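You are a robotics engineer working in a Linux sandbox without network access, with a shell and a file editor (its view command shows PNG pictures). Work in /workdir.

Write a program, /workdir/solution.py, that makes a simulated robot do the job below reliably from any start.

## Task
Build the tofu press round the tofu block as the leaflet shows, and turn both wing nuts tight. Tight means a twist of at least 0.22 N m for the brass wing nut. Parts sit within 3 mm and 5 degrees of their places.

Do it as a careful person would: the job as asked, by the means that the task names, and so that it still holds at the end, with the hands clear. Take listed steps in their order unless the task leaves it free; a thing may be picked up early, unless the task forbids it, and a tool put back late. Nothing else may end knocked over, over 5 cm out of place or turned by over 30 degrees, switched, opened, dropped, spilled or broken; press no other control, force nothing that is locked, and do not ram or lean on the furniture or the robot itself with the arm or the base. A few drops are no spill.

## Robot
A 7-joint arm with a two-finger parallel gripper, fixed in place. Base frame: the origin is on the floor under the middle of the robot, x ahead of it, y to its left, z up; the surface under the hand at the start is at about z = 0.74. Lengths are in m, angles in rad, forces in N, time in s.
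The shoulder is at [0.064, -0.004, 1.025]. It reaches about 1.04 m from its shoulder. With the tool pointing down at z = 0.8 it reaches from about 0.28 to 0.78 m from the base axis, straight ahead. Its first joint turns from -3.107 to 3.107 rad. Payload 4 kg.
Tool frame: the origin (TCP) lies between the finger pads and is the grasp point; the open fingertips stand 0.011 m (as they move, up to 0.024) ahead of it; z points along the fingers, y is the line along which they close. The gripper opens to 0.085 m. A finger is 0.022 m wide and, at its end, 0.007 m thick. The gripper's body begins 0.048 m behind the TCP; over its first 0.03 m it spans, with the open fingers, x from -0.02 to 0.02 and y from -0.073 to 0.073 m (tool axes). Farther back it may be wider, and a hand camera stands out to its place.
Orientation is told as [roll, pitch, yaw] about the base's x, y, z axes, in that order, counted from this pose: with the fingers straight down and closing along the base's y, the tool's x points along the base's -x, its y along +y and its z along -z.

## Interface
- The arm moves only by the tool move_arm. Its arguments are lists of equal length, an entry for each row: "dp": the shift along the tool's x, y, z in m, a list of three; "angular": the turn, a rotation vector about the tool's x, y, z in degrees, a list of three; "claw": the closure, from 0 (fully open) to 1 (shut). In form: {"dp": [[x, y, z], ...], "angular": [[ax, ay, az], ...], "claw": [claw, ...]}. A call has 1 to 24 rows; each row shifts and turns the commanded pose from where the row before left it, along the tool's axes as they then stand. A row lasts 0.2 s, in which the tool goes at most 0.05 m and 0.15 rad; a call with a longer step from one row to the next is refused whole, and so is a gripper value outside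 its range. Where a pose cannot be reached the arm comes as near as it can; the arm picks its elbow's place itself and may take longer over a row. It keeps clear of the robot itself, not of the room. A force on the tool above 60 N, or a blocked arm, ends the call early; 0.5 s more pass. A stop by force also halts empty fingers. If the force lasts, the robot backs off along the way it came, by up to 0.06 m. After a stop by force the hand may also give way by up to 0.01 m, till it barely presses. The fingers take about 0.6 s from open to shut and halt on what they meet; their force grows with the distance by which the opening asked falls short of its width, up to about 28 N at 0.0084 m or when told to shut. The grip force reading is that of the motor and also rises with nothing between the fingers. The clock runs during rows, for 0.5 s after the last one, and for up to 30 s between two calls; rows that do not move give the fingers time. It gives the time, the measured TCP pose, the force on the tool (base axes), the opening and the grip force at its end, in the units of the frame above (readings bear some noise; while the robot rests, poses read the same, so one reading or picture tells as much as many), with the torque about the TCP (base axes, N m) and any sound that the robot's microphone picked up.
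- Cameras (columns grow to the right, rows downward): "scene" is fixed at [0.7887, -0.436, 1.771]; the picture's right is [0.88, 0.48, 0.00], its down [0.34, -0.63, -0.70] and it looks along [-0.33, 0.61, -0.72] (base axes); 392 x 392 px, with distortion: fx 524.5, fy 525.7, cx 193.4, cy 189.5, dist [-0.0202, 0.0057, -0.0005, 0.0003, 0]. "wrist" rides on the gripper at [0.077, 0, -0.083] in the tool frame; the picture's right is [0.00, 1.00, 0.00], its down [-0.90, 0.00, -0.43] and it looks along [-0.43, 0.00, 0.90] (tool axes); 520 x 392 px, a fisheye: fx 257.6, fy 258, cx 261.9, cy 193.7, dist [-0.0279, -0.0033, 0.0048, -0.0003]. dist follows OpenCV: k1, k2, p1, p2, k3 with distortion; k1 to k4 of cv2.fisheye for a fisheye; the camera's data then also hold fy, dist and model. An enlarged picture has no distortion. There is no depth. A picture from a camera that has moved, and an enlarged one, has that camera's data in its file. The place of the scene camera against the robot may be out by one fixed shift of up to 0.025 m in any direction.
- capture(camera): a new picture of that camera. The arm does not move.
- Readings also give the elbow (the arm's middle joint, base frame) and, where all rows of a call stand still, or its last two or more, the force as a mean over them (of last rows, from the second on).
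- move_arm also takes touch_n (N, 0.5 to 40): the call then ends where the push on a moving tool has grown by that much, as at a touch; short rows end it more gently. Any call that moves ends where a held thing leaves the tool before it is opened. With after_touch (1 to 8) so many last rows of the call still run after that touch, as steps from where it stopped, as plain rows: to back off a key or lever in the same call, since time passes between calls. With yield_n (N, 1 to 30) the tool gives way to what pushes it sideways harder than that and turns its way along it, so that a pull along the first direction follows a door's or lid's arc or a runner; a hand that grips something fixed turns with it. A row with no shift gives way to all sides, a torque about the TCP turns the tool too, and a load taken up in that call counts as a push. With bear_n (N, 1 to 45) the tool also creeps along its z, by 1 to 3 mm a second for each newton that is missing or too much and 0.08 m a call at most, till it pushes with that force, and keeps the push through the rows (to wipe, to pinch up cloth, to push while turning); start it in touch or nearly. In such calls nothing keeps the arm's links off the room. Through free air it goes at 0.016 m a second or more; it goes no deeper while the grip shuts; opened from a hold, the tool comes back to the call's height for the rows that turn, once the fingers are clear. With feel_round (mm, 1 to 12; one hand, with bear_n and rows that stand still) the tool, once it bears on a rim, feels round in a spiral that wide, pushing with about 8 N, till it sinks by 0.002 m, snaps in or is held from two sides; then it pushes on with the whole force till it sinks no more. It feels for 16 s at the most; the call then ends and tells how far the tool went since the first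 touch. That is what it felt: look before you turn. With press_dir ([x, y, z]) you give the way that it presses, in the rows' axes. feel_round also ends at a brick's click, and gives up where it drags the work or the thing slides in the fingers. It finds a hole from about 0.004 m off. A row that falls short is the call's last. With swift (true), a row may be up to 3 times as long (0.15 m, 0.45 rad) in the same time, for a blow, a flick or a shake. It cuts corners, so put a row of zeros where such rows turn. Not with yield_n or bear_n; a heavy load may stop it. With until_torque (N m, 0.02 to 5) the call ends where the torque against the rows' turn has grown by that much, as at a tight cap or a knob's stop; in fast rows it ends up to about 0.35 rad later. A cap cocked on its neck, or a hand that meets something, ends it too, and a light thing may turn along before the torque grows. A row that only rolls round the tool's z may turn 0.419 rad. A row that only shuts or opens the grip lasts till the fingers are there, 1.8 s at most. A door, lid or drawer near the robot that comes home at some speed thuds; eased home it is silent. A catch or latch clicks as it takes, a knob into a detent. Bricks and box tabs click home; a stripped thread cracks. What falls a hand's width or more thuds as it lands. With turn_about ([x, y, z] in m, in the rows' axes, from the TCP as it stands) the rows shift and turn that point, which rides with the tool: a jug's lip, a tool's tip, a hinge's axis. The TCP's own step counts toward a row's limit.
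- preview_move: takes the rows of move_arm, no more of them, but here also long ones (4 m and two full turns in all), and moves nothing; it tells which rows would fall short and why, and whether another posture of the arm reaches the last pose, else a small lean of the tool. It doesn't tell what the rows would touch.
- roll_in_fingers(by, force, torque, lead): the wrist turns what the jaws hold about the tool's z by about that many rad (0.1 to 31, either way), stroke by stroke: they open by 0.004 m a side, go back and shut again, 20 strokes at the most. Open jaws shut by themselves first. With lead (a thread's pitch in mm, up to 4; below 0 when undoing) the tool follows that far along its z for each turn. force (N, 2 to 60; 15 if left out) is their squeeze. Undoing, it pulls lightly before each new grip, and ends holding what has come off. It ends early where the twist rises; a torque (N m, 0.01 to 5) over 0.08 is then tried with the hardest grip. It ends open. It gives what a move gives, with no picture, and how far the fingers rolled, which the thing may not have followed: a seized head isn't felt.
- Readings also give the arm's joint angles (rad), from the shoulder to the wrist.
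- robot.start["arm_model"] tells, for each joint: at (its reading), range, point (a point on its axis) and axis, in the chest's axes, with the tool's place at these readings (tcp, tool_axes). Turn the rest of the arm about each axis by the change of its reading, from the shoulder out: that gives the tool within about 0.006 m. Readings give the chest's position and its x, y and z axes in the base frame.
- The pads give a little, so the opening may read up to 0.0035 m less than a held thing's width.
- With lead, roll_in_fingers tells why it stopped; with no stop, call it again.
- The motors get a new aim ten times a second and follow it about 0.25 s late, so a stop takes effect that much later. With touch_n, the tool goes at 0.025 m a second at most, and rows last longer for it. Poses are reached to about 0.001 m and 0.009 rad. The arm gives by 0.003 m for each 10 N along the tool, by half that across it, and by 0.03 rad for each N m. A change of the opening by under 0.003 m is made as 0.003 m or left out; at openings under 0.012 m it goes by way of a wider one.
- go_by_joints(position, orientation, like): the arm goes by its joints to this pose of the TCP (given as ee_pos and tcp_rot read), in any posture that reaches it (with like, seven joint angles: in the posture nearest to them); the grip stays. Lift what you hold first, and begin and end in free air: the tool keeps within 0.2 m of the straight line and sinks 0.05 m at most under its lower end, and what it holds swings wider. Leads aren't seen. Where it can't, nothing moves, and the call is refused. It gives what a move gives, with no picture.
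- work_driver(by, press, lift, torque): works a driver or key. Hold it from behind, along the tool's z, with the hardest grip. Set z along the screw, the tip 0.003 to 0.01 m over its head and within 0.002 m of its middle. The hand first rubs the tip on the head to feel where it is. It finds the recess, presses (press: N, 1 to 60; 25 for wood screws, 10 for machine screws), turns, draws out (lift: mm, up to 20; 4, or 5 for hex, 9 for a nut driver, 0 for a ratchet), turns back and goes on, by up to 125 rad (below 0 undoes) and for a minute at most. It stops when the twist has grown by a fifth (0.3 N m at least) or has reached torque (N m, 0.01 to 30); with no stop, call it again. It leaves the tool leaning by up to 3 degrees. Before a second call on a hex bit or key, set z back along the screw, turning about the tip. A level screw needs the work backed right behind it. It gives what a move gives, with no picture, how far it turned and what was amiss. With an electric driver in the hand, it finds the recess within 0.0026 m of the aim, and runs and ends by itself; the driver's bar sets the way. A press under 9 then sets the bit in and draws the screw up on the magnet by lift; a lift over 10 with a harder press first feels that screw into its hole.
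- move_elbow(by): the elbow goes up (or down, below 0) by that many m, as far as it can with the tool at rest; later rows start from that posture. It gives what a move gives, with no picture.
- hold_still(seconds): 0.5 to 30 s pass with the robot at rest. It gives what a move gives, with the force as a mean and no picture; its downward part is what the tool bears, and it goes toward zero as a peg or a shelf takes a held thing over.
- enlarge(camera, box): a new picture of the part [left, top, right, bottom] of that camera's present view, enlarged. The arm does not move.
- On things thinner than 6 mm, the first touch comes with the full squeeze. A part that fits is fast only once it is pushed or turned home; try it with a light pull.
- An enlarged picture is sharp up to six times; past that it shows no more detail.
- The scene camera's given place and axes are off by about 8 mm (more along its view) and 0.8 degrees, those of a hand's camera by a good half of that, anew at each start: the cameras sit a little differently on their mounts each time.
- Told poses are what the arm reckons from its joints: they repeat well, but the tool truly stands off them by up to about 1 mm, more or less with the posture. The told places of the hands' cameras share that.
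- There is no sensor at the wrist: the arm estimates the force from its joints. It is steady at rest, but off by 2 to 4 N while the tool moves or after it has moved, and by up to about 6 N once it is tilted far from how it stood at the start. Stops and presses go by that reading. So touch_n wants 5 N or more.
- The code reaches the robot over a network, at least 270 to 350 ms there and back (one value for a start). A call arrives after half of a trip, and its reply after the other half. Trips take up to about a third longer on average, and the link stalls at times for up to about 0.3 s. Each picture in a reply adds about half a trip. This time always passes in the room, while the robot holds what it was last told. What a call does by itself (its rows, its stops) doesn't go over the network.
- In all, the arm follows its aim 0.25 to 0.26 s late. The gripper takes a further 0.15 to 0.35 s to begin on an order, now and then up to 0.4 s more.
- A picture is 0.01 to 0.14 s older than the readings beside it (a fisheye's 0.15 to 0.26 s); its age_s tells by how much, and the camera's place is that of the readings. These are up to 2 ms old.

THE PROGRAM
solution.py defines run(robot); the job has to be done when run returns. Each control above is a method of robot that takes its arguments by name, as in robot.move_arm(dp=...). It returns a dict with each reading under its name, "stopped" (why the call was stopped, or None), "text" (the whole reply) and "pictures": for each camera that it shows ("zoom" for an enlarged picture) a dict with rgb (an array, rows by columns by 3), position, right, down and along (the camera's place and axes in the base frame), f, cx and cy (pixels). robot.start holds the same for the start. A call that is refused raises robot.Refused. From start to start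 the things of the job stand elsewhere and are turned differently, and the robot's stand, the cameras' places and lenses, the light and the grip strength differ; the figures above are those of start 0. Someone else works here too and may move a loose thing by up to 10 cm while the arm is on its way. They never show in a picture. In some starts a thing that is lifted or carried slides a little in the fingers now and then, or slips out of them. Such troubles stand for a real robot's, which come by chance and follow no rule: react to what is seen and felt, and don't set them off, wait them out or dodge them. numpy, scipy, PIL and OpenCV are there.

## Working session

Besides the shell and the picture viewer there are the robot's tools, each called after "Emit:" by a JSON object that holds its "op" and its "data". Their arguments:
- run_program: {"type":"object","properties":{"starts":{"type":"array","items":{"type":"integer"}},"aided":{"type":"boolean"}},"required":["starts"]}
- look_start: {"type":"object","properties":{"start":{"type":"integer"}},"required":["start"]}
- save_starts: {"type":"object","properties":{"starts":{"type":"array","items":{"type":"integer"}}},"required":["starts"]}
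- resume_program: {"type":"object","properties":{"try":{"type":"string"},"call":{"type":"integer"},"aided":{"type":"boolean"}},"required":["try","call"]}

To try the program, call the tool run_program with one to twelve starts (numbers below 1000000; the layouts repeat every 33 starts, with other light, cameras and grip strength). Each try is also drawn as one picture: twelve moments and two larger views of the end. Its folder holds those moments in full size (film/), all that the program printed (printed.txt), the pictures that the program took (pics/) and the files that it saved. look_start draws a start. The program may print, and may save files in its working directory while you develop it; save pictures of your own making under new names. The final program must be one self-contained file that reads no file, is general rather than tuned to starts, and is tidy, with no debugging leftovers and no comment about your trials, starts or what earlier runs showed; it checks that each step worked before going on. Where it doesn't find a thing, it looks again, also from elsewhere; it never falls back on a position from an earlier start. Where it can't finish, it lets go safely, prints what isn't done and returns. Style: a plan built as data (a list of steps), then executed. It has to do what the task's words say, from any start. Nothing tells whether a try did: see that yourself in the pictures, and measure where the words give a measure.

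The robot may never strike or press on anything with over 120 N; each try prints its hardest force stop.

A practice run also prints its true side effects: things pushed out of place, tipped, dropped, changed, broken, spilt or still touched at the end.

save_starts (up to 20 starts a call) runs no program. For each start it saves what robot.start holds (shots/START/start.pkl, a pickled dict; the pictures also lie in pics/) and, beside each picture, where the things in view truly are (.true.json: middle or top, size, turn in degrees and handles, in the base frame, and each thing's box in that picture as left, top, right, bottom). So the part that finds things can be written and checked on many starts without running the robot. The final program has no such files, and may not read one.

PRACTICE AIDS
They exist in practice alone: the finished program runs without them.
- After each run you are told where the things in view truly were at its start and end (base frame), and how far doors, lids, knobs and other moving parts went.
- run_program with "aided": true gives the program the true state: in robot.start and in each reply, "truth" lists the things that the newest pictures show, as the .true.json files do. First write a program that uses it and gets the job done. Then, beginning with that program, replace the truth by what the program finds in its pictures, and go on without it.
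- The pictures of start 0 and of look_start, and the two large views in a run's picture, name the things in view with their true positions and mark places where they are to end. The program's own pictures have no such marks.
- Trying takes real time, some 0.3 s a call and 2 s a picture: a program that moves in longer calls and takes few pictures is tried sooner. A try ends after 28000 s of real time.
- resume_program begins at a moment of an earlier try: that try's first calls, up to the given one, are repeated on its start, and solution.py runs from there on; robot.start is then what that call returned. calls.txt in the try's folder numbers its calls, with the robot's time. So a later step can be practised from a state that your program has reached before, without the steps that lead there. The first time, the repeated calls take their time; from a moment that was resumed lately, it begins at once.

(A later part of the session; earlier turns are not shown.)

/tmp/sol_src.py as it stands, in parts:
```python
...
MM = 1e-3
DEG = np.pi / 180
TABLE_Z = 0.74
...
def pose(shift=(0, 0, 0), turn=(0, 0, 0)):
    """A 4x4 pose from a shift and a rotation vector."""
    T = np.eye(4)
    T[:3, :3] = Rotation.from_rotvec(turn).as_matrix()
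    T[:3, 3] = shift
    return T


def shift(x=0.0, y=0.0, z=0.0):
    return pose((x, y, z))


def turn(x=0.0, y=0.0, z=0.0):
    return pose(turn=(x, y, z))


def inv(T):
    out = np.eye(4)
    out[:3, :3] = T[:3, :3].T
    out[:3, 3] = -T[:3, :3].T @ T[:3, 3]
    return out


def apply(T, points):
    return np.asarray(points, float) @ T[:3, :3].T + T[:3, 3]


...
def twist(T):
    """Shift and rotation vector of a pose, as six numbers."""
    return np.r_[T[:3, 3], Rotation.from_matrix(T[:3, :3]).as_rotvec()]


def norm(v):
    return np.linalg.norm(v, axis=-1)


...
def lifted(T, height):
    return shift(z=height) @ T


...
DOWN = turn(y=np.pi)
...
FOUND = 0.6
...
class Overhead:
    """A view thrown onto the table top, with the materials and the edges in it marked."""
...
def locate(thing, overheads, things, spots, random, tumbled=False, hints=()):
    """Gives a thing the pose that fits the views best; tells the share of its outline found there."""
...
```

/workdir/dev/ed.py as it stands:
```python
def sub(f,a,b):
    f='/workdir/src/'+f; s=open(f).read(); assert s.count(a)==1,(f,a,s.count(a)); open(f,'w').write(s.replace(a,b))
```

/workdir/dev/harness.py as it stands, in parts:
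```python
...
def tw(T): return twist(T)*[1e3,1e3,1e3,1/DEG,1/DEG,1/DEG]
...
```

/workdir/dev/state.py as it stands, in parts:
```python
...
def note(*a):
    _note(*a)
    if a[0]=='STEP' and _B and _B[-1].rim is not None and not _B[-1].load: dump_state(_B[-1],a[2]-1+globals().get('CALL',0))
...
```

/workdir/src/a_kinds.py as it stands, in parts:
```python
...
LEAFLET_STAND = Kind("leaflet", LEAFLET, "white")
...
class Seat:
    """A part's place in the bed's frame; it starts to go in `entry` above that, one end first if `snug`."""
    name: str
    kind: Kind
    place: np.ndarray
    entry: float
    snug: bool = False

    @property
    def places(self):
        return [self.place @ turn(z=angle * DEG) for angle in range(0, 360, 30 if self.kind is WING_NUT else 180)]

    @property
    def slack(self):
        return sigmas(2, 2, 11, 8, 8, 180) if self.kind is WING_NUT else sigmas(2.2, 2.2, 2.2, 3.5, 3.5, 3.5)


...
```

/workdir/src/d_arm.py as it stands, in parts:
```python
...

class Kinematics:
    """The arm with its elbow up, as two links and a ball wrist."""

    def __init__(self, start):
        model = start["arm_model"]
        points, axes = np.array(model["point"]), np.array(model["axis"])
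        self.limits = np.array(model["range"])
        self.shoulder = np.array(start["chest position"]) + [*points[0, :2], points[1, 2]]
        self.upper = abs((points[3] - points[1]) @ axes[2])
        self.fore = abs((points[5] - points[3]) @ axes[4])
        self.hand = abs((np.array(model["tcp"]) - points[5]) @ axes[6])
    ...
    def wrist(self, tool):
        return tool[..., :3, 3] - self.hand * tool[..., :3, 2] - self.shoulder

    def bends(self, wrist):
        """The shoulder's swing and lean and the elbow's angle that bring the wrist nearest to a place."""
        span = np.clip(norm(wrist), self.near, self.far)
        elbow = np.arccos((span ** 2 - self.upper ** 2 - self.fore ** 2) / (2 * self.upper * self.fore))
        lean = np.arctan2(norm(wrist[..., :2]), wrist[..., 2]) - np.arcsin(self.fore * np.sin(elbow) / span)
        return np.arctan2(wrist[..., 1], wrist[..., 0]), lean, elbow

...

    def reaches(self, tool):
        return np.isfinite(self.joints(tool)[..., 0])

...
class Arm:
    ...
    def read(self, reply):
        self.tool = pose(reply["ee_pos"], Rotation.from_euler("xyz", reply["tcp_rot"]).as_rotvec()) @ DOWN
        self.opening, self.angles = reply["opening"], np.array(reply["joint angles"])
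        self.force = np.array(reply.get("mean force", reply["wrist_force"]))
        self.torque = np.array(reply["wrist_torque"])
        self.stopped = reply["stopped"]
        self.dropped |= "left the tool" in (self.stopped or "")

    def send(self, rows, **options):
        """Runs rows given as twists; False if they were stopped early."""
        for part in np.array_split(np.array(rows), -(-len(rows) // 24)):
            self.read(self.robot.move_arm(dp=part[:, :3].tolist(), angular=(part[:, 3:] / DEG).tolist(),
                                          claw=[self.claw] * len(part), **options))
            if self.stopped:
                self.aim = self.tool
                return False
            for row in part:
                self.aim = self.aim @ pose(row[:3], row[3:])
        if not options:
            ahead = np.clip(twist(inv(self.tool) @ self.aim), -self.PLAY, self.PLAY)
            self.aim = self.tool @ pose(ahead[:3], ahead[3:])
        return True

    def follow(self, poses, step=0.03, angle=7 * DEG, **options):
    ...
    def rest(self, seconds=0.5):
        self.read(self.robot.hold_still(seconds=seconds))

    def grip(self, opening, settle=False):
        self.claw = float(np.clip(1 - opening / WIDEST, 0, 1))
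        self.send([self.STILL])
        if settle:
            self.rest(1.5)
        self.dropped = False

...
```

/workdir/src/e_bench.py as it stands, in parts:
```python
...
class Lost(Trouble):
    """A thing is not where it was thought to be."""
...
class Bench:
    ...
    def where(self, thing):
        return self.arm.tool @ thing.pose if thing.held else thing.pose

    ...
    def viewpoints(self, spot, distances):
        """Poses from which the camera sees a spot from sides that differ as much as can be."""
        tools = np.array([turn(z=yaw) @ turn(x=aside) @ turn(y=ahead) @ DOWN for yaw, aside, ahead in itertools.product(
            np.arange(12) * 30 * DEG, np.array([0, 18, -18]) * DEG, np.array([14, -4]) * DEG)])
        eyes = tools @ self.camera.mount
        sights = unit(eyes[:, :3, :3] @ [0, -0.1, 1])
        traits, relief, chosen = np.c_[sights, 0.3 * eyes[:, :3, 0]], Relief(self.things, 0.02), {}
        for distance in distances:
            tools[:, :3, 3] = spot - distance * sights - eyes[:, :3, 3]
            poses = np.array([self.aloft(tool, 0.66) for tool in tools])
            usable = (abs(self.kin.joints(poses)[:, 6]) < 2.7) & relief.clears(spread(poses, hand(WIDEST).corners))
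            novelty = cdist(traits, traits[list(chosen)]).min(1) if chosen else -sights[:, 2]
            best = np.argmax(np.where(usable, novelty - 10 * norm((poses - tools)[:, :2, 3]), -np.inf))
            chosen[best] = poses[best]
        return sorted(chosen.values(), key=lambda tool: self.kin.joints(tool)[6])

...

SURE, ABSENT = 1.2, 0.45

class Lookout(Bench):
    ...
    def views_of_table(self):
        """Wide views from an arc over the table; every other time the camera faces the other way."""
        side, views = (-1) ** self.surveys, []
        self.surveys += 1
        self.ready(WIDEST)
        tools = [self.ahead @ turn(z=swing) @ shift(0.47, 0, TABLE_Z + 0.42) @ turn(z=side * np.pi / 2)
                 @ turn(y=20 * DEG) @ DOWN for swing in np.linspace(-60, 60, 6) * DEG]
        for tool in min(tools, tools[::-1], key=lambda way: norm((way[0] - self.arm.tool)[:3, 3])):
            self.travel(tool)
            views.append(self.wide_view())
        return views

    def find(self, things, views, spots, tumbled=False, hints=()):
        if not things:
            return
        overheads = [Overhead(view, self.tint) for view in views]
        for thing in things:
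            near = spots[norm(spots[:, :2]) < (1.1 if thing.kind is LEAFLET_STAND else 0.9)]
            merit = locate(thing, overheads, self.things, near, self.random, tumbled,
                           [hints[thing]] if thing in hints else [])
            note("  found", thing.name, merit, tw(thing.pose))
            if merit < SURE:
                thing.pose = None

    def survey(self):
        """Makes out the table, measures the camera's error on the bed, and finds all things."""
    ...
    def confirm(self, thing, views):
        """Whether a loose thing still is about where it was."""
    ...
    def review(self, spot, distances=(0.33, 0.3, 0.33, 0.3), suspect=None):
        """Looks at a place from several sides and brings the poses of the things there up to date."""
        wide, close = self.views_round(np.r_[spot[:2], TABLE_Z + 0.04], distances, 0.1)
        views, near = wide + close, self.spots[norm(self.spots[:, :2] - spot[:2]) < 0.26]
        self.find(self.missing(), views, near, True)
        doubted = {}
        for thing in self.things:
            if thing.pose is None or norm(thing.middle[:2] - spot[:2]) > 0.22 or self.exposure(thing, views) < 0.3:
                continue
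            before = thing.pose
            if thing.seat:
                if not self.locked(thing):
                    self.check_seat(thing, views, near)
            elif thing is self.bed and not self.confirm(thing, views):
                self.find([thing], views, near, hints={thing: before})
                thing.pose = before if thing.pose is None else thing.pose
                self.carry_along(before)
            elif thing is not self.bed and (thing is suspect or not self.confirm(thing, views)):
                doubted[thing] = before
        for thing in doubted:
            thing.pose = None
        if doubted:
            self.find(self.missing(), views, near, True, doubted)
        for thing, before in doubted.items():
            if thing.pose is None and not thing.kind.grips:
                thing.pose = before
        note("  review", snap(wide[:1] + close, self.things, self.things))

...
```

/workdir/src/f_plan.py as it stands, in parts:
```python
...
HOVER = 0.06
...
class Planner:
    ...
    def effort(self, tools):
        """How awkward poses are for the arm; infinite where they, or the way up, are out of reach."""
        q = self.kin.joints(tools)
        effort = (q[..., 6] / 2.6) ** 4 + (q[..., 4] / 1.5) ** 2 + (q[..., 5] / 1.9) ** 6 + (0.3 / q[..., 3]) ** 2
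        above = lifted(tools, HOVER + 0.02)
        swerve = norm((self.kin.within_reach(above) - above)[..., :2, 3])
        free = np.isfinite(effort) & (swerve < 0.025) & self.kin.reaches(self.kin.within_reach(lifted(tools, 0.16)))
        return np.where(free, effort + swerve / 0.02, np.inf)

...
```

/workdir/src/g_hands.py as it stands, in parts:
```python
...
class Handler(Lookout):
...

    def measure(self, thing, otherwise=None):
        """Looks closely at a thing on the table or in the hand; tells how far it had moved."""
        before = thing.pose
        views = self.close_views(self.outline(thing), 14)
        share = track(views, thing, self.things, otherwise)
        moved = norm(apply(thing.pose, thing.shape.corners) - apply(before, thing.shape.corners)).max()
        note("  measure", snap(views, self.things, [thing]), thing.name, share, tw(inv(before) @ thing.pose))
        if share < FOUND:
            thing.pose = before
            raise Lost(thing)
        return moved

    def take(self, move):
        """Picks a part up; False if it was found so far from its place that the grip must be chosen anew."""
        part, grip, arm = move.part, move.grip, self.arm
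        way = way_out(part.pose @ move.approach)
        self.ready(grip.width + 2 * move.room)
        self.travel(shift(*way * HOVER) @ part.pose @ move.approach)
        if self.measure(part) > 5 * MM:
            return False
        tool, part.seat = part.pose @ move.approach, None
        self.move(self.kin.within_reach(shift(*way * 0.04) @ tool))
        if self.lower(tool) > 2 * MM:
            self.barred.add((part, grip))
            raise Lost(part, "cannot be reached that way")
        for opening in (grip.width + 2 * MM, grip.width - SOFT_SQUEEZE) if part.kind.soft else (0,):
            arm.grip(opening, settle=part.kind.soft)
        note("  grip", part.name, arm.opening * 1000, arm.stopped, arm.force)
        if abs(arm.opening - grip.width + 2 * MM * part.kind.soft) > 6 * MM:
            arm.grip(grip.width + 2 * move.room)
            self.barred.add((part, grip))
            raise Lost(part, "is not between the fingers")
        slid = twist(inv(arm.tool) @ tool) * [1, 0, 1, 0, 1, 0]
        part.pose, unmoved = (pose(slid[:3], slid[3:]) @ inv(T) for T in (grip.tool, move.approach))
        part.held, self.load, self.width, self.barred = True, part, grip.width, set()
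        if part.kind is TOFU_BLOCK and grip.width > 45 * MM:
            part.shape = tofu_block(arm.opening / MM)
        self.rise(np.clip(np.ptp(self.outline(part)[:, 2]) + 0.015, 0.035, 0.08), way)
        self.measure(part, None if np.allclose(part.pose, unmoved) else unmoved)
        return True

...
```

```bash
cd /workdir; python3 - <<'E'
import pickle,glob,re,collections,numpy as np
D=collections.defaultdict(list)
for f in sorted(glob.glob('/workdir/runs/0[23][0-9]_start*/note.txt')):
    if '039_start18' in f or int(f.split('/')[-2][:3])<28: continue
    L=open(f).read().split('\n')
    for i,l in enumerate(L):
        if l.startswith(' move '):
            for m in L[i+1:i+4]:
                g=re.match(r'  measure #\d+ (.*?) ([-\d.]+) \[',m)
                if g: D[g[1]].append((float(g[2]),f.split('/')[-2])); break
for k,v in D.items(): v.sort(); print(k,len(v),v[:7])
E
```

```text
drain board 40 [(0.49, '030_start3'), (0.6, '030_start3'), (0.68, '029_start35'), (0.69, '029_start35'), (0.77, '039_start25'), (0.79, '030_start3'), (0.82, '036_start11')]
tofu 45 [(0.73, '036_start12'), (0.83, '031_start4'), (0.84, '036_start11'), (0.85, '036_start12'), (0.88, '038_start18'), (0.9, '036_start5'), (0.91, '035_start10')]
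long board 70 [(0.06, '038_start18'), (0.78, '038_start18'), (0.88, '039_start24'), (0.89, '031_start4'), (0.91, '036_start13'), (0.91, '039_start24'), (0.92, '031_start4')]
short board 48 [(0.59, '039_start24'), (0.91, '036_start13'), (0.93, '039_start24'), (0.95, '038_start16'), (0.96, '032_start6'), (0.96, '038_start21'), (0.97, '032_start6')]
lid 28 [(0.17, '036_start14'), (0.85, '035_start8'), (0.86, '036_start14'), (0.89, '035_start10'), (0.89, '036_start5'), (0.89, '038_start16'), (0.89, '039_start25')]
cross bar 27 [(0.84, '036_start14'), (0.87, '035_start10'), (0.91, '039_start27'), (0.92, '038_start20'), (0.92, '039_start23'), (0.93, '035_start10'), (0.94, '036_start11')]
wing nut 148 [(0.46, '032_start6'), (0.46, '032_start6'), (0.48, '032_start6'), (0.48, '038_start19'), (0.74, '039_start27'), (0.76, '035_start8'), (0.78, '039_start27')]
```

```bash
cd /workdir; python3 - <<'E'
import pickle,glob,re,collections,numpy as np
D=collections.defaultdict(list)
for f in sorted(glob.glob('/workdir/runs/0[23][0-9]_start*/note.txt')):
    if int(f.split('/')[-2][:3])<28 or '039_start18' in f: continue
    for l in open(f):
        g=re.match(r'  found (.*?) ([-\d.]+) \[',l)
        if g: D[g[1]].append((float(g[2]),f.split('/')[-2][:3]+'_'+f.split('start')[1].split('/')[0]))
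for k,v in D.items(): v.sort(); print(k,len(v),' '.join('%.2f(%s)'%x for x in v if x[0]<1.58)[:700])
E
```

```text
leaflet 29 1.08(029_35) 1.11(039_25) 1.23(038_18) 1.27(039_28) 1.30(035_9) 1.31(038_16) 1.31(039_24) 1.32(035_8) 1.34(039_23) 1.35(036_14) 1.39(030_3) 1.42(030_3) 1.45(036_12) 1.46(032_6) 1.50(038_20) 1.52(035_10) 1.53(036_13) 1.55(031_4) 1.56(036_5)
tofu 43 1.35(036_12) 1.40(032_6) 1.43(039_28) 1.44(036_11) 1.48(036_5) 1.49(039_27) 1.50(035_9) 1.50(038_20) 1.52(038_16) 1.52(038_19) 1.52(038_21) 1.53(039_26) 1.54(038_19) 1.56(038_19) 1.57(038_17)
drain board 37 0.79(030_3) 0.81(031_4) 0.90(029_35) 1.51(035_10) 1.54(036_13)
cross bar 27 
lid 32 0.85(038_18) 1.25(038_18) 1.55(038_18)
long board 81 1.08(029_35) 1.26(038_18) 1.30(031_4) 1.32(031_4) 1.32(031_4) 1.34(031_4) 1.34(031_4) 1.34(031_4) 1.34(038_18) 1.45(029_35) 1.45(029_35) 1.48(036_5) 1.49(036_5) 1.54(039_24)
short board 58 1.48(038_18) 1.50(035_8) 1.52(039_24) 1.53(039_28) 1.55(039_25) 1.56(035_10) 1.56(036_12) 1.56(039_25) 1.57(038_21) 1.57(039_27) 1.57(039_28)
wing nut 80 1.10(038_19) 1.16(029_35) 1.24(039_26) 1.25(035_10) 1.28(036_14) 1.31(030_3) 1.32(032_6) 1.32(038_20) 1.34(032_6) 1.35(032_6) 1.36(031_4) 1.38(039_24) 1.40(029_35) 1.40(035_10) 1.41(034_6) 1.42(036_12) 1.43(035_8) 1.43(036_11) 1.43(038_21) 1.43(039_25) 1.45(036_12) 1.46(032_6) 1.46(035_8) 1.46(036_13) 1.47(029_35) 1.47(038_16) 1.47(038_21) 1.48(032_6) 1.48(034_6) 1.48(038_21) 1.48(039_25) 1.48(039_26) 1.49(039_25) 1.50(030_3) 1.50(032_6) 1.50(039_25) 1.51(031_4) 1.51(036_12) 1.52(038_17) 1.53(036_11) 1.53(039_22) 1.54(036_13) 1.54(036_5) 1.54(038_17) 1.54(038_18) 1.54(038_19) 1.54(038_20) 1.54(039_27) 1.54(039_27) 1.55(032_6) 1.55(032_6) 1.56(036_12) 1.56(038_19) 1.56(039_27) 1.56(039_28) 1.
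rack 28 1.25(038_18) 1.43(035_10) 1.44(032_6) 1.44(035_9) 1.49(039_24) 1.50(038_20) 1.51(030_3) 1.51(038_19) 1.52(038_17) 1.52(038_21) 1.52(039_24) 1.54(036_5) 1.54(039_22) 1.55(039_28) 1.56(039_23) 1.56(039_25) 1.56(039_26) 1.57(031_4)
dish 26 1.44(030_3) 1.44(036_14) 1.45(039_26) 1.47(038_21) 1.48(036_13) 1.49(035_8) 1.50(036_11) 1.50(036_12) 1.51(036_5) 1.51(038_17) 1.51(039_22) 1.52(032_6) 1.53(035_10) 1.53(038_20) 1.53(039_24) 1.53(039_25) 1.54(038_16) 1.55(029_35) 1.55(039_23) 1.56(031_4)
```

```bash
cd /workdir; cp -r src src_bak_039; cd dev; cat ed.py; python3 - <<'E'
from ed import sub
sub('d_arm.py','''class Kinematics:
    """The arm with its elbow up, as two links and a ball wrist."""
''','''MOST_SWING = 1.5


class Kinematics:
    """The arm with its elbow up, as two links and a ball wrist. Past MOST_SWING it nears the robot's mast."""
''')
sub('d_arm.py','''    def reaches(self, tool):''','''    def overswing(self, tool):
        """How far past MOST_SWING the shoulder has to turn for a pose."""
        return np.maximum(self.bends(self.wrist(tool))[0] - MOST_SWING, 0)

    def reaches(self, tool):''')
sub('d_arm.py','''        if not options:
            ahead = np.clip(twist(inv(self.tool) @ self.aim), -self.PLAY, self.PLAY)
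            self.aim = self.tool @ pose(ahead[:3], ahead[3:])
        return True
''','''            if not options and (abs(twist(inv(self.tool) @ self.aim)) > 20 * self.PLAY).any():
                self.aim, self.stopped = self.tool, "it fell short of its aim"
                return False
        if not options:
            ahead = np.clip(twist(inv(self.tool) @ self.aim), -self.PLAY, self.PLAY)
            self.aim = self.tool @ pose(ahead[:3], ahead[3:])
        return True
''')
sub('d_arm.py','''        if settle:
            self.rest(1.5)
''','''        for _ in range(4 * settle):
            self.rest(1.5)
            if abs(self.opening - opening) < 2 * MM:
                break
''')
sub('e_bench.py','''            best = np.argmax(np.where(usable, novelty - 10 * norm((poses - tools)[:, :2, 3]), -np.inf))
''','''            tolls = 10 * (norm((poses - tools)[:, :2, 3]) + self.kin.overswing(poses))
            best = np.argmax(np.where(usable, novelty - tolls, -np.inf))
''')
sub('e_bench.py','''        tools = [self.ahead @ turn(z=swing) @ shift(0.47, 0, TABLE_Z + 0.42) @ turn(z=side * np.pi / 2)
                 @ turn(y=20 * DEG) @ DOWN for swing in np.linspace(-60, 60, 6) * DEG]
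''','''        middle = shift(0.47, 0, TABLE_Z + 0.42) @ turn(z=side * np.pi / 2) @ turn(y=20 * DEG) @ DOWN
        leftmost = 60 * DEG - self.kin.overswing(self.ahead @ turn(z=60 * DEG) @ middle)
        tools = [self.ahead @ turn(z=swing) @ middle for swing in np.linspace(-60 * DEG, leftmost, 6)]
''')
sub('e_bench.py','SURE, ABSENT = 1.2, 0.45','CLEAR, SURE, ABSENT = 1.45, 1.2, 0.45')
sub('e_bench.py','''    def find(self, things, views, spots, tumbled=False, hints=()):
        if not things:
            return
        overheads = [Overhead(view, self.tint) for view in views]
        for thing in things:
            near = spots[norm(spots[:, :2]) < (1.1 if thing.kind is LEAFLET_STAND else 0.9)]
            merit = locate(thing, overheads, self.things, near, self.random, tumbled,
                           [hints[thing]] if thing in hints else [])
            note("  found", thing.name, merit, tw(thing.pose))
            if merit < SURE:
                thing.pose = None
''','''    def find(self, things, views, spots, tumbled=False, hints=()):
        """Finds things in views, the clear ones first, so that a doubtful one does not take another's place."""
        overheads = [Overhead(view, self.tint) for view in views if things]
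        for least in (CLEAR, CLEAR, SURE) if len(things) > 1 else (SURE,):
            for thing in things:
                near = spots[norm(spots[:, :2]) < (1.1 if thing.kind is LEAFLET_STAND else 0.9)]
                merit = locate(thing, overheads, self.things, near, self.random, tumbled,
                               [hints[thing]] if thing in hints else [])
                note("  found", thing.name, merit, least, tw(thing.pose))
                if merit < least:
                    thing.pose = None
            things = [t for t in things if t.pose is None]
''')
sub('e_bench.py','''            elif thing is not self.bed and (thing is suspect or not self.confirm(thing, views)):
''','''            elif thing is not self.bed and (suspect and thing.resembles(suspect) or not self.confirm(thing, views)):
''')
sub('a_kinds.py','''    @property
    def middle(self):
        return apply(self.pose, self.shape.middle)
''','''    @property
    def middle(self):
        return apply(self.pose, self.shape.middle)

    def resembles(self, other):
        return other is self or self.kind.material == other.kind.material == "pale wood"
''')
sub('g_hands.py','''    def measure(self, thing, otherwise=None):''','''    def measure(self, thing, otherwise=None, least=FOUND):''')
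sub('g_hands.py','''        if share < FOUND:
            thing.pose = before
            raise Lost(thing)
        return moved''','''        if share < least:
            thing.pose = before
            raise Lost(thing)
        return moved''')
sub('g_hands.py','''        if self.measure(part) > 5 * MM:
            return False
''','''        mistakable = sum(part.resembles(t) for t in self.things if not t.seat) > 1
        if self.measure(part, least=0.73 if mistakable else FOUND) > 5 * MM:
            return False
''')
sub('f_plan.py','''        above = lifted(tools, HOVER + 0.02)
''','''        effort += (self.kin.overswing(tools) / 0.15) ** 4
        above = lifted(tools, HOVER + 0.02)
''')
E
cd ..; dev/build.sh; timeout 550 python3 dev/replay.py runs/039_start18; grep -E "found|STEP" /tmp/rp_039_start18/note.txt | cut -c1-110
```

```text
def sub(f,a,b):
    f='/workdir/src/'+f; s=open(f).read(); assert s.count(a)==1,(f,a,s.count(a)); open(f,'w').write(s.replace(a,b))
While fitting the tofu: the tofu slipped out of the fingers.
While fitting the first long board: the arm was stopped: it fell short of its aim.
While fitting the first long board: the arm was stopped: it fell short of its aim.
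END call 216: move_arm but log has enlarge
STEP finding all parts 1
  found leaflet 1.32 1.2 [838.72, 46.02, 739.9, -0.09, -0.57, -85.43]
  found tofu 1.9 1.45 [359.74, -231.98, 745.96, -0.03, 0.05, 76.59]
  found drain board 1.95 1.45 [444.76, -62.9, 740.02, -0.01, -0.22, 14.97]
  found cross bar 1.99 1.45 [562.55, -76.38, 740.19, 0.15, 0.0, 91.22]
  found lid 1.25 1.45 [710.59, 304.42, 740.07, 0.02, -0.1, -87.78]
  found long board 1.87 1.45 [686.99, 313.02, 746.18, -0.26, -0.44, 92.48]
  found long board 1.82 1.45 [636.83, 310.76, 746.22, -0.32, -0.6, 92.91]
  found short board 1.8 1.45 [536.53, 306.32, 745.61, 0.18, -0.26, -87.28]
  found short board 1.72 1.45 [586.7, 308.58, 745.7, -0.07, 0.03, -87.02]
  found wing nut 1.62 1.45 [341.34, 276.67, 748.64, 56.74, 86.1, 86.0]
  found wing nut 1.56 1.45 [488.45, 445.79, 749.05, 18.87, -117.38, -117.39]
  found rack 1.66 1.45 [611.08, 309.59, 739.36, 0.09, -0.14, 92.58]
  found dish 1.61 1.45 [363.51, -228.35, 740.05, -0.51, 0.52, 80.92]
  found lid 1.52 1.45 [517.32, -308.19, 740.79, -0.3, 0.04, -60.0]
STEP fitting the drain board 54
STEP fitting the tofu 107
  found tofu 1.82 1.2 [446.41, -62.88, 740.09, 0.27, -0.11, 6.91]
STEP fitting the tofu 150
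STEP fitting the first long board 211
```

Emit:
{"op": "run_program", "data": {"starts": [18,22,29,30,31,32,66,67], "aided": true}}

```text
start 18: the program ran to its end; ended at 2096 s after 968 calls; force stops 0; side effects: none; picture: runs/046_start18/film.png
truly, at the start (base frame, m): steel press bed middle [0.45, 0.106, 0.805], turned 101.0 degrees; slatted drain board middle [0.446, -0.062, 0.747], turned -165.0 degrees; firm tofu block middle [0.36, -0.231, 0.765], turned -102.0 degrees; long side board middle [0.636, 0.312, 0.78], turned -87.0 degrees; long side board middle [0.686, 0.315, 0.78], turned -87.0 degrees; short end board middle [0.536, 0.308, 0.776], turned -87.0 degrees; short end board middle [0.586, 0.31, 0.776], turned -87.0 degrees; press lid middle [0.518, -0.307, 0.755], turned -60.0 degrees; dark cross bar middle [0.563, -0.075, 0.747], turned 91.0 degrees; brass wing nut middle [0.352, 0.283, 0.749], turned 115.0 degrees; brass wing nut middle [0.484, 0.459, 0.749], turned -161.0 degrees; board rack middle [0.611, 0.311, 0.749], turned -87.0 degrees
truly, at the end (base frame, m): steel press bed middle [0.45, 0.106, 0.805], turned 101.0 degrees; firm tofu block middle [0.45, 0.106, 0.792], turned 100.0 degrees; long side board middle [0.415, 0.099, 0.788], turned -79.0 degrees; long side board middle [0.485, 0.112, 0.788], turned -79.0 degrees; short end board middle [0.439, 0.159, 0.792], turned -169.0 degrees; short end board middle [0.46, 0.052, 0.792], turned -169.0 degrees; press lid middle [0.45, 0.106, 0.828], turned 101.0 degrees; dark cross bar middle [0.45, 0.106, 0.851], turned -79.0 degrees; brass wing nut middle [0.433, 0.193, 0.87], turned 106.0 degrees; brass wing nut middle [0.467, 0.02, 0.87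], turned 70.0 degrees; board rack middle [0.611, 0.311, 0.749], turned -87.0 degrees
While fitting the drain board: the drain board slipped out of the fingers.
A wing nut is down on the bar with a twist of 0.55 N m.
A wing nut is down on the bar with a twist of 0.68 N m.
The press is built and both wing nuts are tight.

start 22: the program ran to its end; ended at 1899 s after 888 calls; force stops 0; side effects: none; picture: runs/046_start22/film.png
truly, at the start (base frame, m): steel press bed middle [0.331, 0.431, 0.805], turned 135.0 degrees; slatted drain board middle [0.585, 0.184, 0.747], turned -29.0 degrees; firm tofu block middle [0.391, 0.171, 0.765], turned -42.0 degrees; long side board middle [0.126, 0.547, 0.78], turned -27.0 degrees; long side board middle [0.149, 0.591, 0.78], turned -27.0 degrees; short end board middle [0.08, 0.458, 0.776], turned -27.0 degrees; short end board middle [0.103, 0.502, 0.776], turned -27.0 degrees; press lid middle [0.791, 0.208, 0.755], turned 111.0 degrees; dark cross bar middle [0.559, 0.372, 0.747], turned -43.0 degrees; brass wing nut middle [0.171, 0.349, 0.749], turned 151.0 degrees; brass wing nut middle [0.271, 0.25, 0.749], turned 133.0 degrees; board rack middle [0.115, 0.525, 0.749], turned -27.0 degrees
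truly, at the end (base frame, m): steel press bed middle [0.331, 0.431, 0.805], turned 135.0 degrees; long side board middle [0.305, 0.406, 0.788], turned -45.0 degrees; long side board middle [0.357, 0.457, 0.788], turned -45.0 degrees; short end board middle [0.293, 0.469, 0.792], turned 45.0 degrees; short end board middle [0.37, 0.393, 0.792], turned 45.0 degrees; press lid middle [0.331, 0.432, 0.828], turned -45.0 degrees; dark cross bar middle [0.331, 0.432, 0.851], turned 135.0 degrees; brass wing nut middle [0.269, 0.493, 0.87], turned 142.0 degrees; brass wing nut middle [0.393, 0.369, 0.87], turned 107.0 degrees; board rack middle [0.115, 0.524, 0.749], turned -27.0 degrees; blue tofu dish middle [0.391, 0.171, 0.745], turned -39.0 degrees; leaflet middle [0.667, 0.576, 0.873], turned -41.0 degrees
While finding all parts: the arm was stopped: stopped in row 2: the arm was blocked (arm near the robot's body); the commanded pose is now the measured one.
A wing nut is down on the bar with a twist of 0.60 N m.
A wing nut is down on the bar with a twist of 0.45 N m.
The press is built and both wing nuts are tight.

start 29: the program ran to its end; ended at 1774 s after 881 calls; force stops 0; side effects: none; picture: runs/046_start29/film.png
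truly, at the start (base frame, m): steel press bed middle [0.578, 0.087, 0.805], turned -36.0 degrees; slatted drain board middle [0.385, 0.017, 0.747], turned 170.0 degrees; firm tofu block middle [0.465, -0.124, 0.765], turned -100.0 degrees; long side board middle [0.49, 0.307, 0.78], turned -81.0 degrees; long side board middle [0.54, 0.315, 0.78], turned -81.0 degrees; short end board middle [0.392, 0.291, 0.776], turned -81.0 degrees; short end board middle [0.441, 0.299, 0.776], turned -81.0 degrees; press lid middle [0.366, -0.371, 0.755], turned 125.0 degrees; dark cross bar middle [0.606, -0.276, 0.747], turned -177.0 degrees; brass wing nut middle [0.323, 0.261, 0.749], turned 178.0 degrees; brass wing nut middle [0.617, 0.41, 0.749], turned -2.0 degrees; blue tofu dish middle [0.465, -0.124, 0.745], turned -97.0 degrees
truly, at the end (base frame, m): steel press bed middle [0.578, 0.087, 0.805], turned -37.0 degrees; firm tofu block middle [0.579, 0.086, 0.792], turned -36.0 degrees; long side board middle [0.557, 0.058, 0.788], turned 143.0 degrees; long side board middle [0.6, 0.115, 0.788], turned 143.0 degrees; short end board middle [0.535, 0.118, 0.792], turned -127.0 degrees; short end board middle [0.622, 0.055, 0.792], turned -127.0 degrees; press lid middle [0.579, 0.086, 0.828], turned 143.0 degrees; dark cross bar middle [0.578, 0.086, 0.851], turned 144.0 degrees; brass wing nut middle [0.508, 0.139, 0.87], turned 76.0 degrees; brass wing nut middle [0.649, 0.035, 0.87], turned 43.0 degrees; board rack middle [0.466, 0.303, 0.749], turned -81.0 degrees; leaflet middle [0.849, 0.017, 0.873], turned -87.0 degrees; blue tofu dish middle [0.465, -0.124, 0.745], turned -97.0 degrees
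A wing nut is down on the bar with a twist of 0.62 N m.
A wing nut is down on the bar with a twist of 0.46 N m.
The press is built and both wing nuts are tight.

start 30: the program ran to its end; ended at 2303 s after 1098 calls; force stops 0; side effects: none; picture: runs/046_start30/film.png
truly, at the start (base frame, m): steel press bed middle [0.597, -0.007, 0.805], turned 59.0 degrees; slatted drain board middle [0.419, -0.075, 0.747], turned -169.0 degrees; firm tofu block middle [0.399, -0.239, 0.765], turned -84.0 degrees; long side board middle [0.529, 0.232, 0.78], turned -104.0 degrees; long side board middle [0.577, 0.22, 0.78], turned -104.0 degrees; short end board middle [0.432, 0.256, 0.776], turned -104.0 degrees; short end board middle [0.48, 0.244, 0.776], turned -104.0 degrees; press lid middle [0.507, -0.414, 0.755], turned 7.0 degrees; dark cross bar middle [0.593, -0.185, 0.747], turned -175.0 degrees; brass wing nut middle [0.381, 0.092, 0.749], turned 149.0 degrees; brass wing nut middle [0.299, 0.218, 0.749], turned -110.0 degrees; board rack middle [0.505, 0.238, 0.749], turned -104.0 degrees
truly, at the end (base frame, m): steel press bed middle [0.597, -0.007, 0.805], turned 59.0 degrees; long side board middle [0.567, 0.012, 0.788], turned -121.0 degrees; long side board middle [0.628, -0.026, 0.788], turned -121.0 degrees; short end board middle [0.625, 0.039, 0.792], turned 149.0 degrees; short end board middle [0.569, -0.053, 0.792], turned 148.0 degrees; press lid middle [0.598, -0.008, 0.828], turned 59.0 degrees; dark cross bar middle [0.597, -0.008, 0.851], turned 59.0 degrees; brass wing nut middle [0.551, -0.083, 0.87], turned -118.0 degrees; brass wing nut middle [0.643, 0.068, 0.87], turned 64.0 degrees; board rack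 middle [0.505, 0.238, 0.749], turned -104.0 degrees; leaflet middle [0.842, -0.041, 0.873], turned -91.0 degrees; blue tofu dish middle [0.399, -0.239, 0.745], turned -81.0 degrees
While fitting the tofu: the tofu slipped out of the fingers.
While fitting the first short board: the short board does not go into its place.
While fitting the cross bar: the cross bar is not between the fingers.
A wing nut is down on the bar with a twist of 0.69 N m.
A wing nut is down on the bar with a twist of 0.64 N m.
The press is built and both wing nuts are tight.

start 31: the program ran to its end; ended at 56 s after 44 calls; force stops 0; side effects: none; picture: runs/046_start31/film.png
truly, at the start (base frame, m): steel press bed middle [0.604, 0.273, 0.805], turned -174.0 degrees; slatted drain board middle [0.583, 0.072, 0.747], turned 12.0 degrees; firm tofu block middle [0.406, -0.04, 0.765], turned -90.0 degrees; long side board middle [0.549, 0.439, 0.78], turned -97.0 degrees; long side board middle [0.599, 0.433, 0.78], turned -97.0 degrees; short end board middle [0.45, 0.451, 0.776], turned -97.0 degrees; short end board middle [0.5, 0.445, 0.776], turned -97.0 degrees; press lid middle [0.538, -0.117, 0.755], turned -63.0 degrees; dark cross bar middle [0.66, -0.101, 0.747], turned -87.0 degrees; brass wing nut middle [0.353, 0.206, 0.749], turned -38.0 degrees; brass wing nut middle [0.364, 0.375, 0.749], turned -176.0 degrees; blue tofu dish middle [0.406, -0.04, 0.745], turned -87.0 degrees
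truly, at the end (base frame, m): steel press bed middle [0.604, 0.273, 0.805], turned -174.0 degrees; slatted drain board middle [0.583, 0.072, 0.747], turned 12.0 degrees; firm tofu block middle [0.406, -0.04, 0.765], turned -90.0 degrees; long side board middle [0.549, 0.439, 0.78], turned -97.0 degrees; long side board middle [0.599, 0.433, 0.78], turned -97.0 degrees; short end board middle [0.45, 0.451, 0.776], turned -97.0 degrees; short end board middle [0.5, 0.445, 0.776], turned -97.0 degrees; press lid middle [0.538, -0.117, 0.755], turned -63.0 degrees; dark cross bar middle [0.66, -0.101, 0.747], turned -87.0 degrees; brass wing nut middle [0.353, 0.206, 0.749], turned -38.0 degrees; brass wing nut middle [0.364, 0.375, 0.749], turned -176.0 degrees
While finding all parts: the arm was stopped: it fell short of its aim.
While finding all parts: the arm was stopped: it fell short of its aim.
While finding all parts: the arm was stopped: it fell short of its aim.
While finding all parts: the arm was stopped: it fell short of its aim.
While finding all parts: the arm was stopped: it fell short of its aim.
While finding all parts: the arm was stopped: it fell short of its aim.
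While finding all parts: the arm was stopped: it fell short of its aim.
While finding all parts: the arm was stopped: it fell short of its aim.
While finding all parts: the arm was stopped: it fell short of its aim.
While finding all parts: the arm was stopped: it fell short of its aim.
While finding all parts: the arm was stopped: it fell short of its aim.
While finding all parts: the arm was stopped: it fell short of its aim.
While finding all parts: the arm was stopped: it fell short of its aim.
While finding all parts: the arm was stopped: it fell short of its aim.
While finding all parts: the arm was stopped: it fell short of its aim.
While finding all parts: the arm was stopped: it fell short of its aim.
While finding all parts: the arm was stopped: it fell short of its aim.
While finding all parts: the arm was stopped: it fell short of its aim.
While finding all parts: the arm was stopped: it fell short of its aim.
While finding all parts: the arm was stopped: it fell short of its aim.
While withdrawing: the arm was stopped: it fell short of its aim.
While withdrawing: the arm was stopped: it fell short of its aim.
While withdrawing: the arm was stopped: it fell short of its aim.
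Not done: finding all parts; fitting the drain board; fitting the tofu; fitting the first long board; fitting the second long board; fitting the first short board; fitting the second short board; fitting the lid; fitting the cross bar; fitting the first wing nut; tightening the first wing nut; fitting the second wing nut; tightening the second wing nut; checking the finished press.

start 32: the program ran to its end; ended at 2210 s after 979 calls; force stops 0; side effects: none; picture: runs/046_start32/film.png
truly, at the start (base frame, m): steel press bed middle [0.233, 0.402, 0.805], turned -47.0 degrees; slatted drain board middle [0.495, 0.403, 0.747], turned -104.0 degrees; firm tofu block middle [0.462, 0.162, 0.765], turned -53.0 degrees; long side board middle [0.291, 0.639, 0.78], turned -49.0 degrees; long side board middle [0.329, 0.672, 0.78], turned -49.0 degrees; short end board middle [0.215, 0.574, 0.776], turned -49.0 degrees; short end board middle [0.253, 0.607, 0.776], turned -49.0 degrees; press lid middle [0.67, 0.143, 0.755], turned 53.0 degrees; dark cross bar middle [0.707, 0.381, 0.747], turned -51.0 degrees; brass wing nut middle [0.344, 0.489, 0.749], turned -81.0 degrees; brass wing nut middle [0.043, 0.704, 0.749], turned -160.0 degrees; blue tofu dish middle [0.462, 0.162, 0.745], turned -50.0 degrees
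truly, at the end (base frame, m): steel press bed middle [0.233, 0.402, 0.805], turned -47.0 degrees; long side board middle [0.26, 0.426, 0.788], turned -47.0 degrees; long side board middle [0.207, 0.377, 0.788], turned 133.0 degrees; short end board middle [0.27, 0.362, 0.792], turned -137.0 degrees; short end board middle [0.197, 0.442, 0.792], turned 43.0 degrees; press lid middle [0.233, 0.402, 0.828], turned 133.0 degrees; dark cross bar middle [0.233, 0.402, 0.851], turned 133.0 degrees; brass wing nut middle [0.293, 0.337, 0.87], turned 106.0 degrees; brass wing nut middle [0.174, 0.466, 0.87], turned 140.0 degrees; board rack middle [0.272, 0.623, 0.749], turned -49.0 degrees
While fitting the tofu: the tofu slipped out of the fingers.
A wing nut is down on the bar with a twist of 0.57 N m.
A wing nut is down on the bar with a twist of 0.61 N m.
The press is built and both wing nuts are tight.

start 66: the program ran to its end; ended at 1796 s after 863 calls; force stops 0; side effects: none; picture: runs/046_start66/film.png
truly, at the start (base frame, m): steel press bed middle [0.298, 0.41, 0.805], turned 103.0 degrees; slatted drain board middle [0.442, 0.564, 0.747], turned 142.0 degrees; firm tofu block middle [0.446, 0.239, 0.765], turned -48.0 degrees; long side board middle [0.262, 0.696, 0.78], turned -53.0 degrees; long side board middle [0.301, 0.727, 0.78], turned -53.0 degrees; short end board middle [0.182, 0.635, 0.776], turned -53.0 degrees; short end board middle [0.222, 0.666, 0.776], turned -53.0 degrees; press lid middle [0.602, 0.115, 0.755], turned -116.0 degrees; dark cross bar middle [0.66, 0.286, 0.747], turned -44.0 degrees; brass wing nut middle [0.042, 0.544, 0.749], turned 25.0 degrees; brass wing nut middle [0.0, 0.65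, 0.749], turned -8.0 degrees; blue tofu dish middle [0.446, 0.239, 0.745], turned -45.0 degrees
truly, at the end (base frame, m): steel press bed middle [0.298, 0.41, 0.805], turned 103.0 degrees; long side board middle [0.332, 0.418, 0.788], turned 103.0 degrees; long side board middle [0.262, 0.402, 0.788], turned -77.0 degrees; short end board middle [0.309, 0.358, 0.792], turned 13.0 degrees; short end board middle [0.285, 0.463, 0.792], turned 13.0 degrees; press lid middle [0.298, 0.41, 0.828], turned -77.0 degrees; dark cross bar middle [0.298, 0.41, 0.851], turned 103.0 degrees; brass wing nut middle [0.318, 0.324, 0.87], turned -71.0 degrees; brass wing nut middle [0.278, 0.496, 0.87], turned 136.0 degrees; blue tofu dish middle [0.446, 0.239, 0.745], turned -45.0 degrees; board rack middle [0.242, 0.681, 0.749], turned -53.0 degrees
A wing nut is down on the bar with a twist of 0.84 N m.
A wing nut is down on the bar with a twist of 0.58 N m.
The press is built and both wing nuts are tight.

start 67: the program ran to its end; ended at 1770 s after 866 calls; force stops 0; side effects: none; picture: runs/046_start67/film.png
truly, at the start (base frame, m): steel press bed middle [0.411, 0.454, 0.805], turned 114.0 degrees; slatted drain board middle [0.24, 0.333, 0.747], turned -3.0 degrees; firm tofu block middle [0.409, 0.2, 0.765], turned -40.0 degrees; long side board middle [0.162, 0.625, 0.78], turned -72.0 degrees; long side board middle [0.21, 0.641, 0.78], turned -72.0 degrees; short end board middle [0.067, 0.594, 0.776], turned -72.0 degrees; short end board middle [0.115, 0.609, 0.776], turned -72.0 degrees; press lid middle [0.681, 0.107, 0.755], turned -117.0 degrees; dark cross bar middle [0.707, 0.324, 0.747], turned 13.0 degrees; brass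 wing nut middle [0.261, 0.538, 0.749], turned 89.0 degrees; brass wing nut middle [0.036, 0.487, 0.749], turned 92.0 degrees; blue tofu dish middle [0.409, 0.2, 0.745], turned -37.0 degrees
truly, at the end (base frame, m): steel press bed middle [0.411, 0.454, 0.805], turned 114.0 degrees; long side board middle [0.378, 0.439, 0.788], turned -66.0 degrees; long side board middle [0.444, 0.468, 0.788], turned -66.0 degrees; short end board middle [0.389, 0.503, 0.792], turned -156.0 degrees; short end board middle [0.432, 0.403, 0.792], turned -156.0 degrees; press lid middle [0.411, 0.454, 0.828], turned -66.0 degrees; dark cross bar middle [0.411, 0.453, 0.851], turned 113.0 degrees; brass wing nut middle [0.446, 0.373, 0.87], turned 113.0 degrees; brass wing nut middle [0.375, 0.534, 0.87], turned 111.0 degrees; leaflet middle [0.52, 0.709, 0.873], turned -41.0 degrees; blue tofu dish middle [0.409, 0.2, 0.745], turned -37.0 degrees
A wing nut is down on the bar with a twist of 0.49 N m.
A wing nut is down on the bar with a twist of 0.50 N m.
The press is built and both wing nuts are tight.
```

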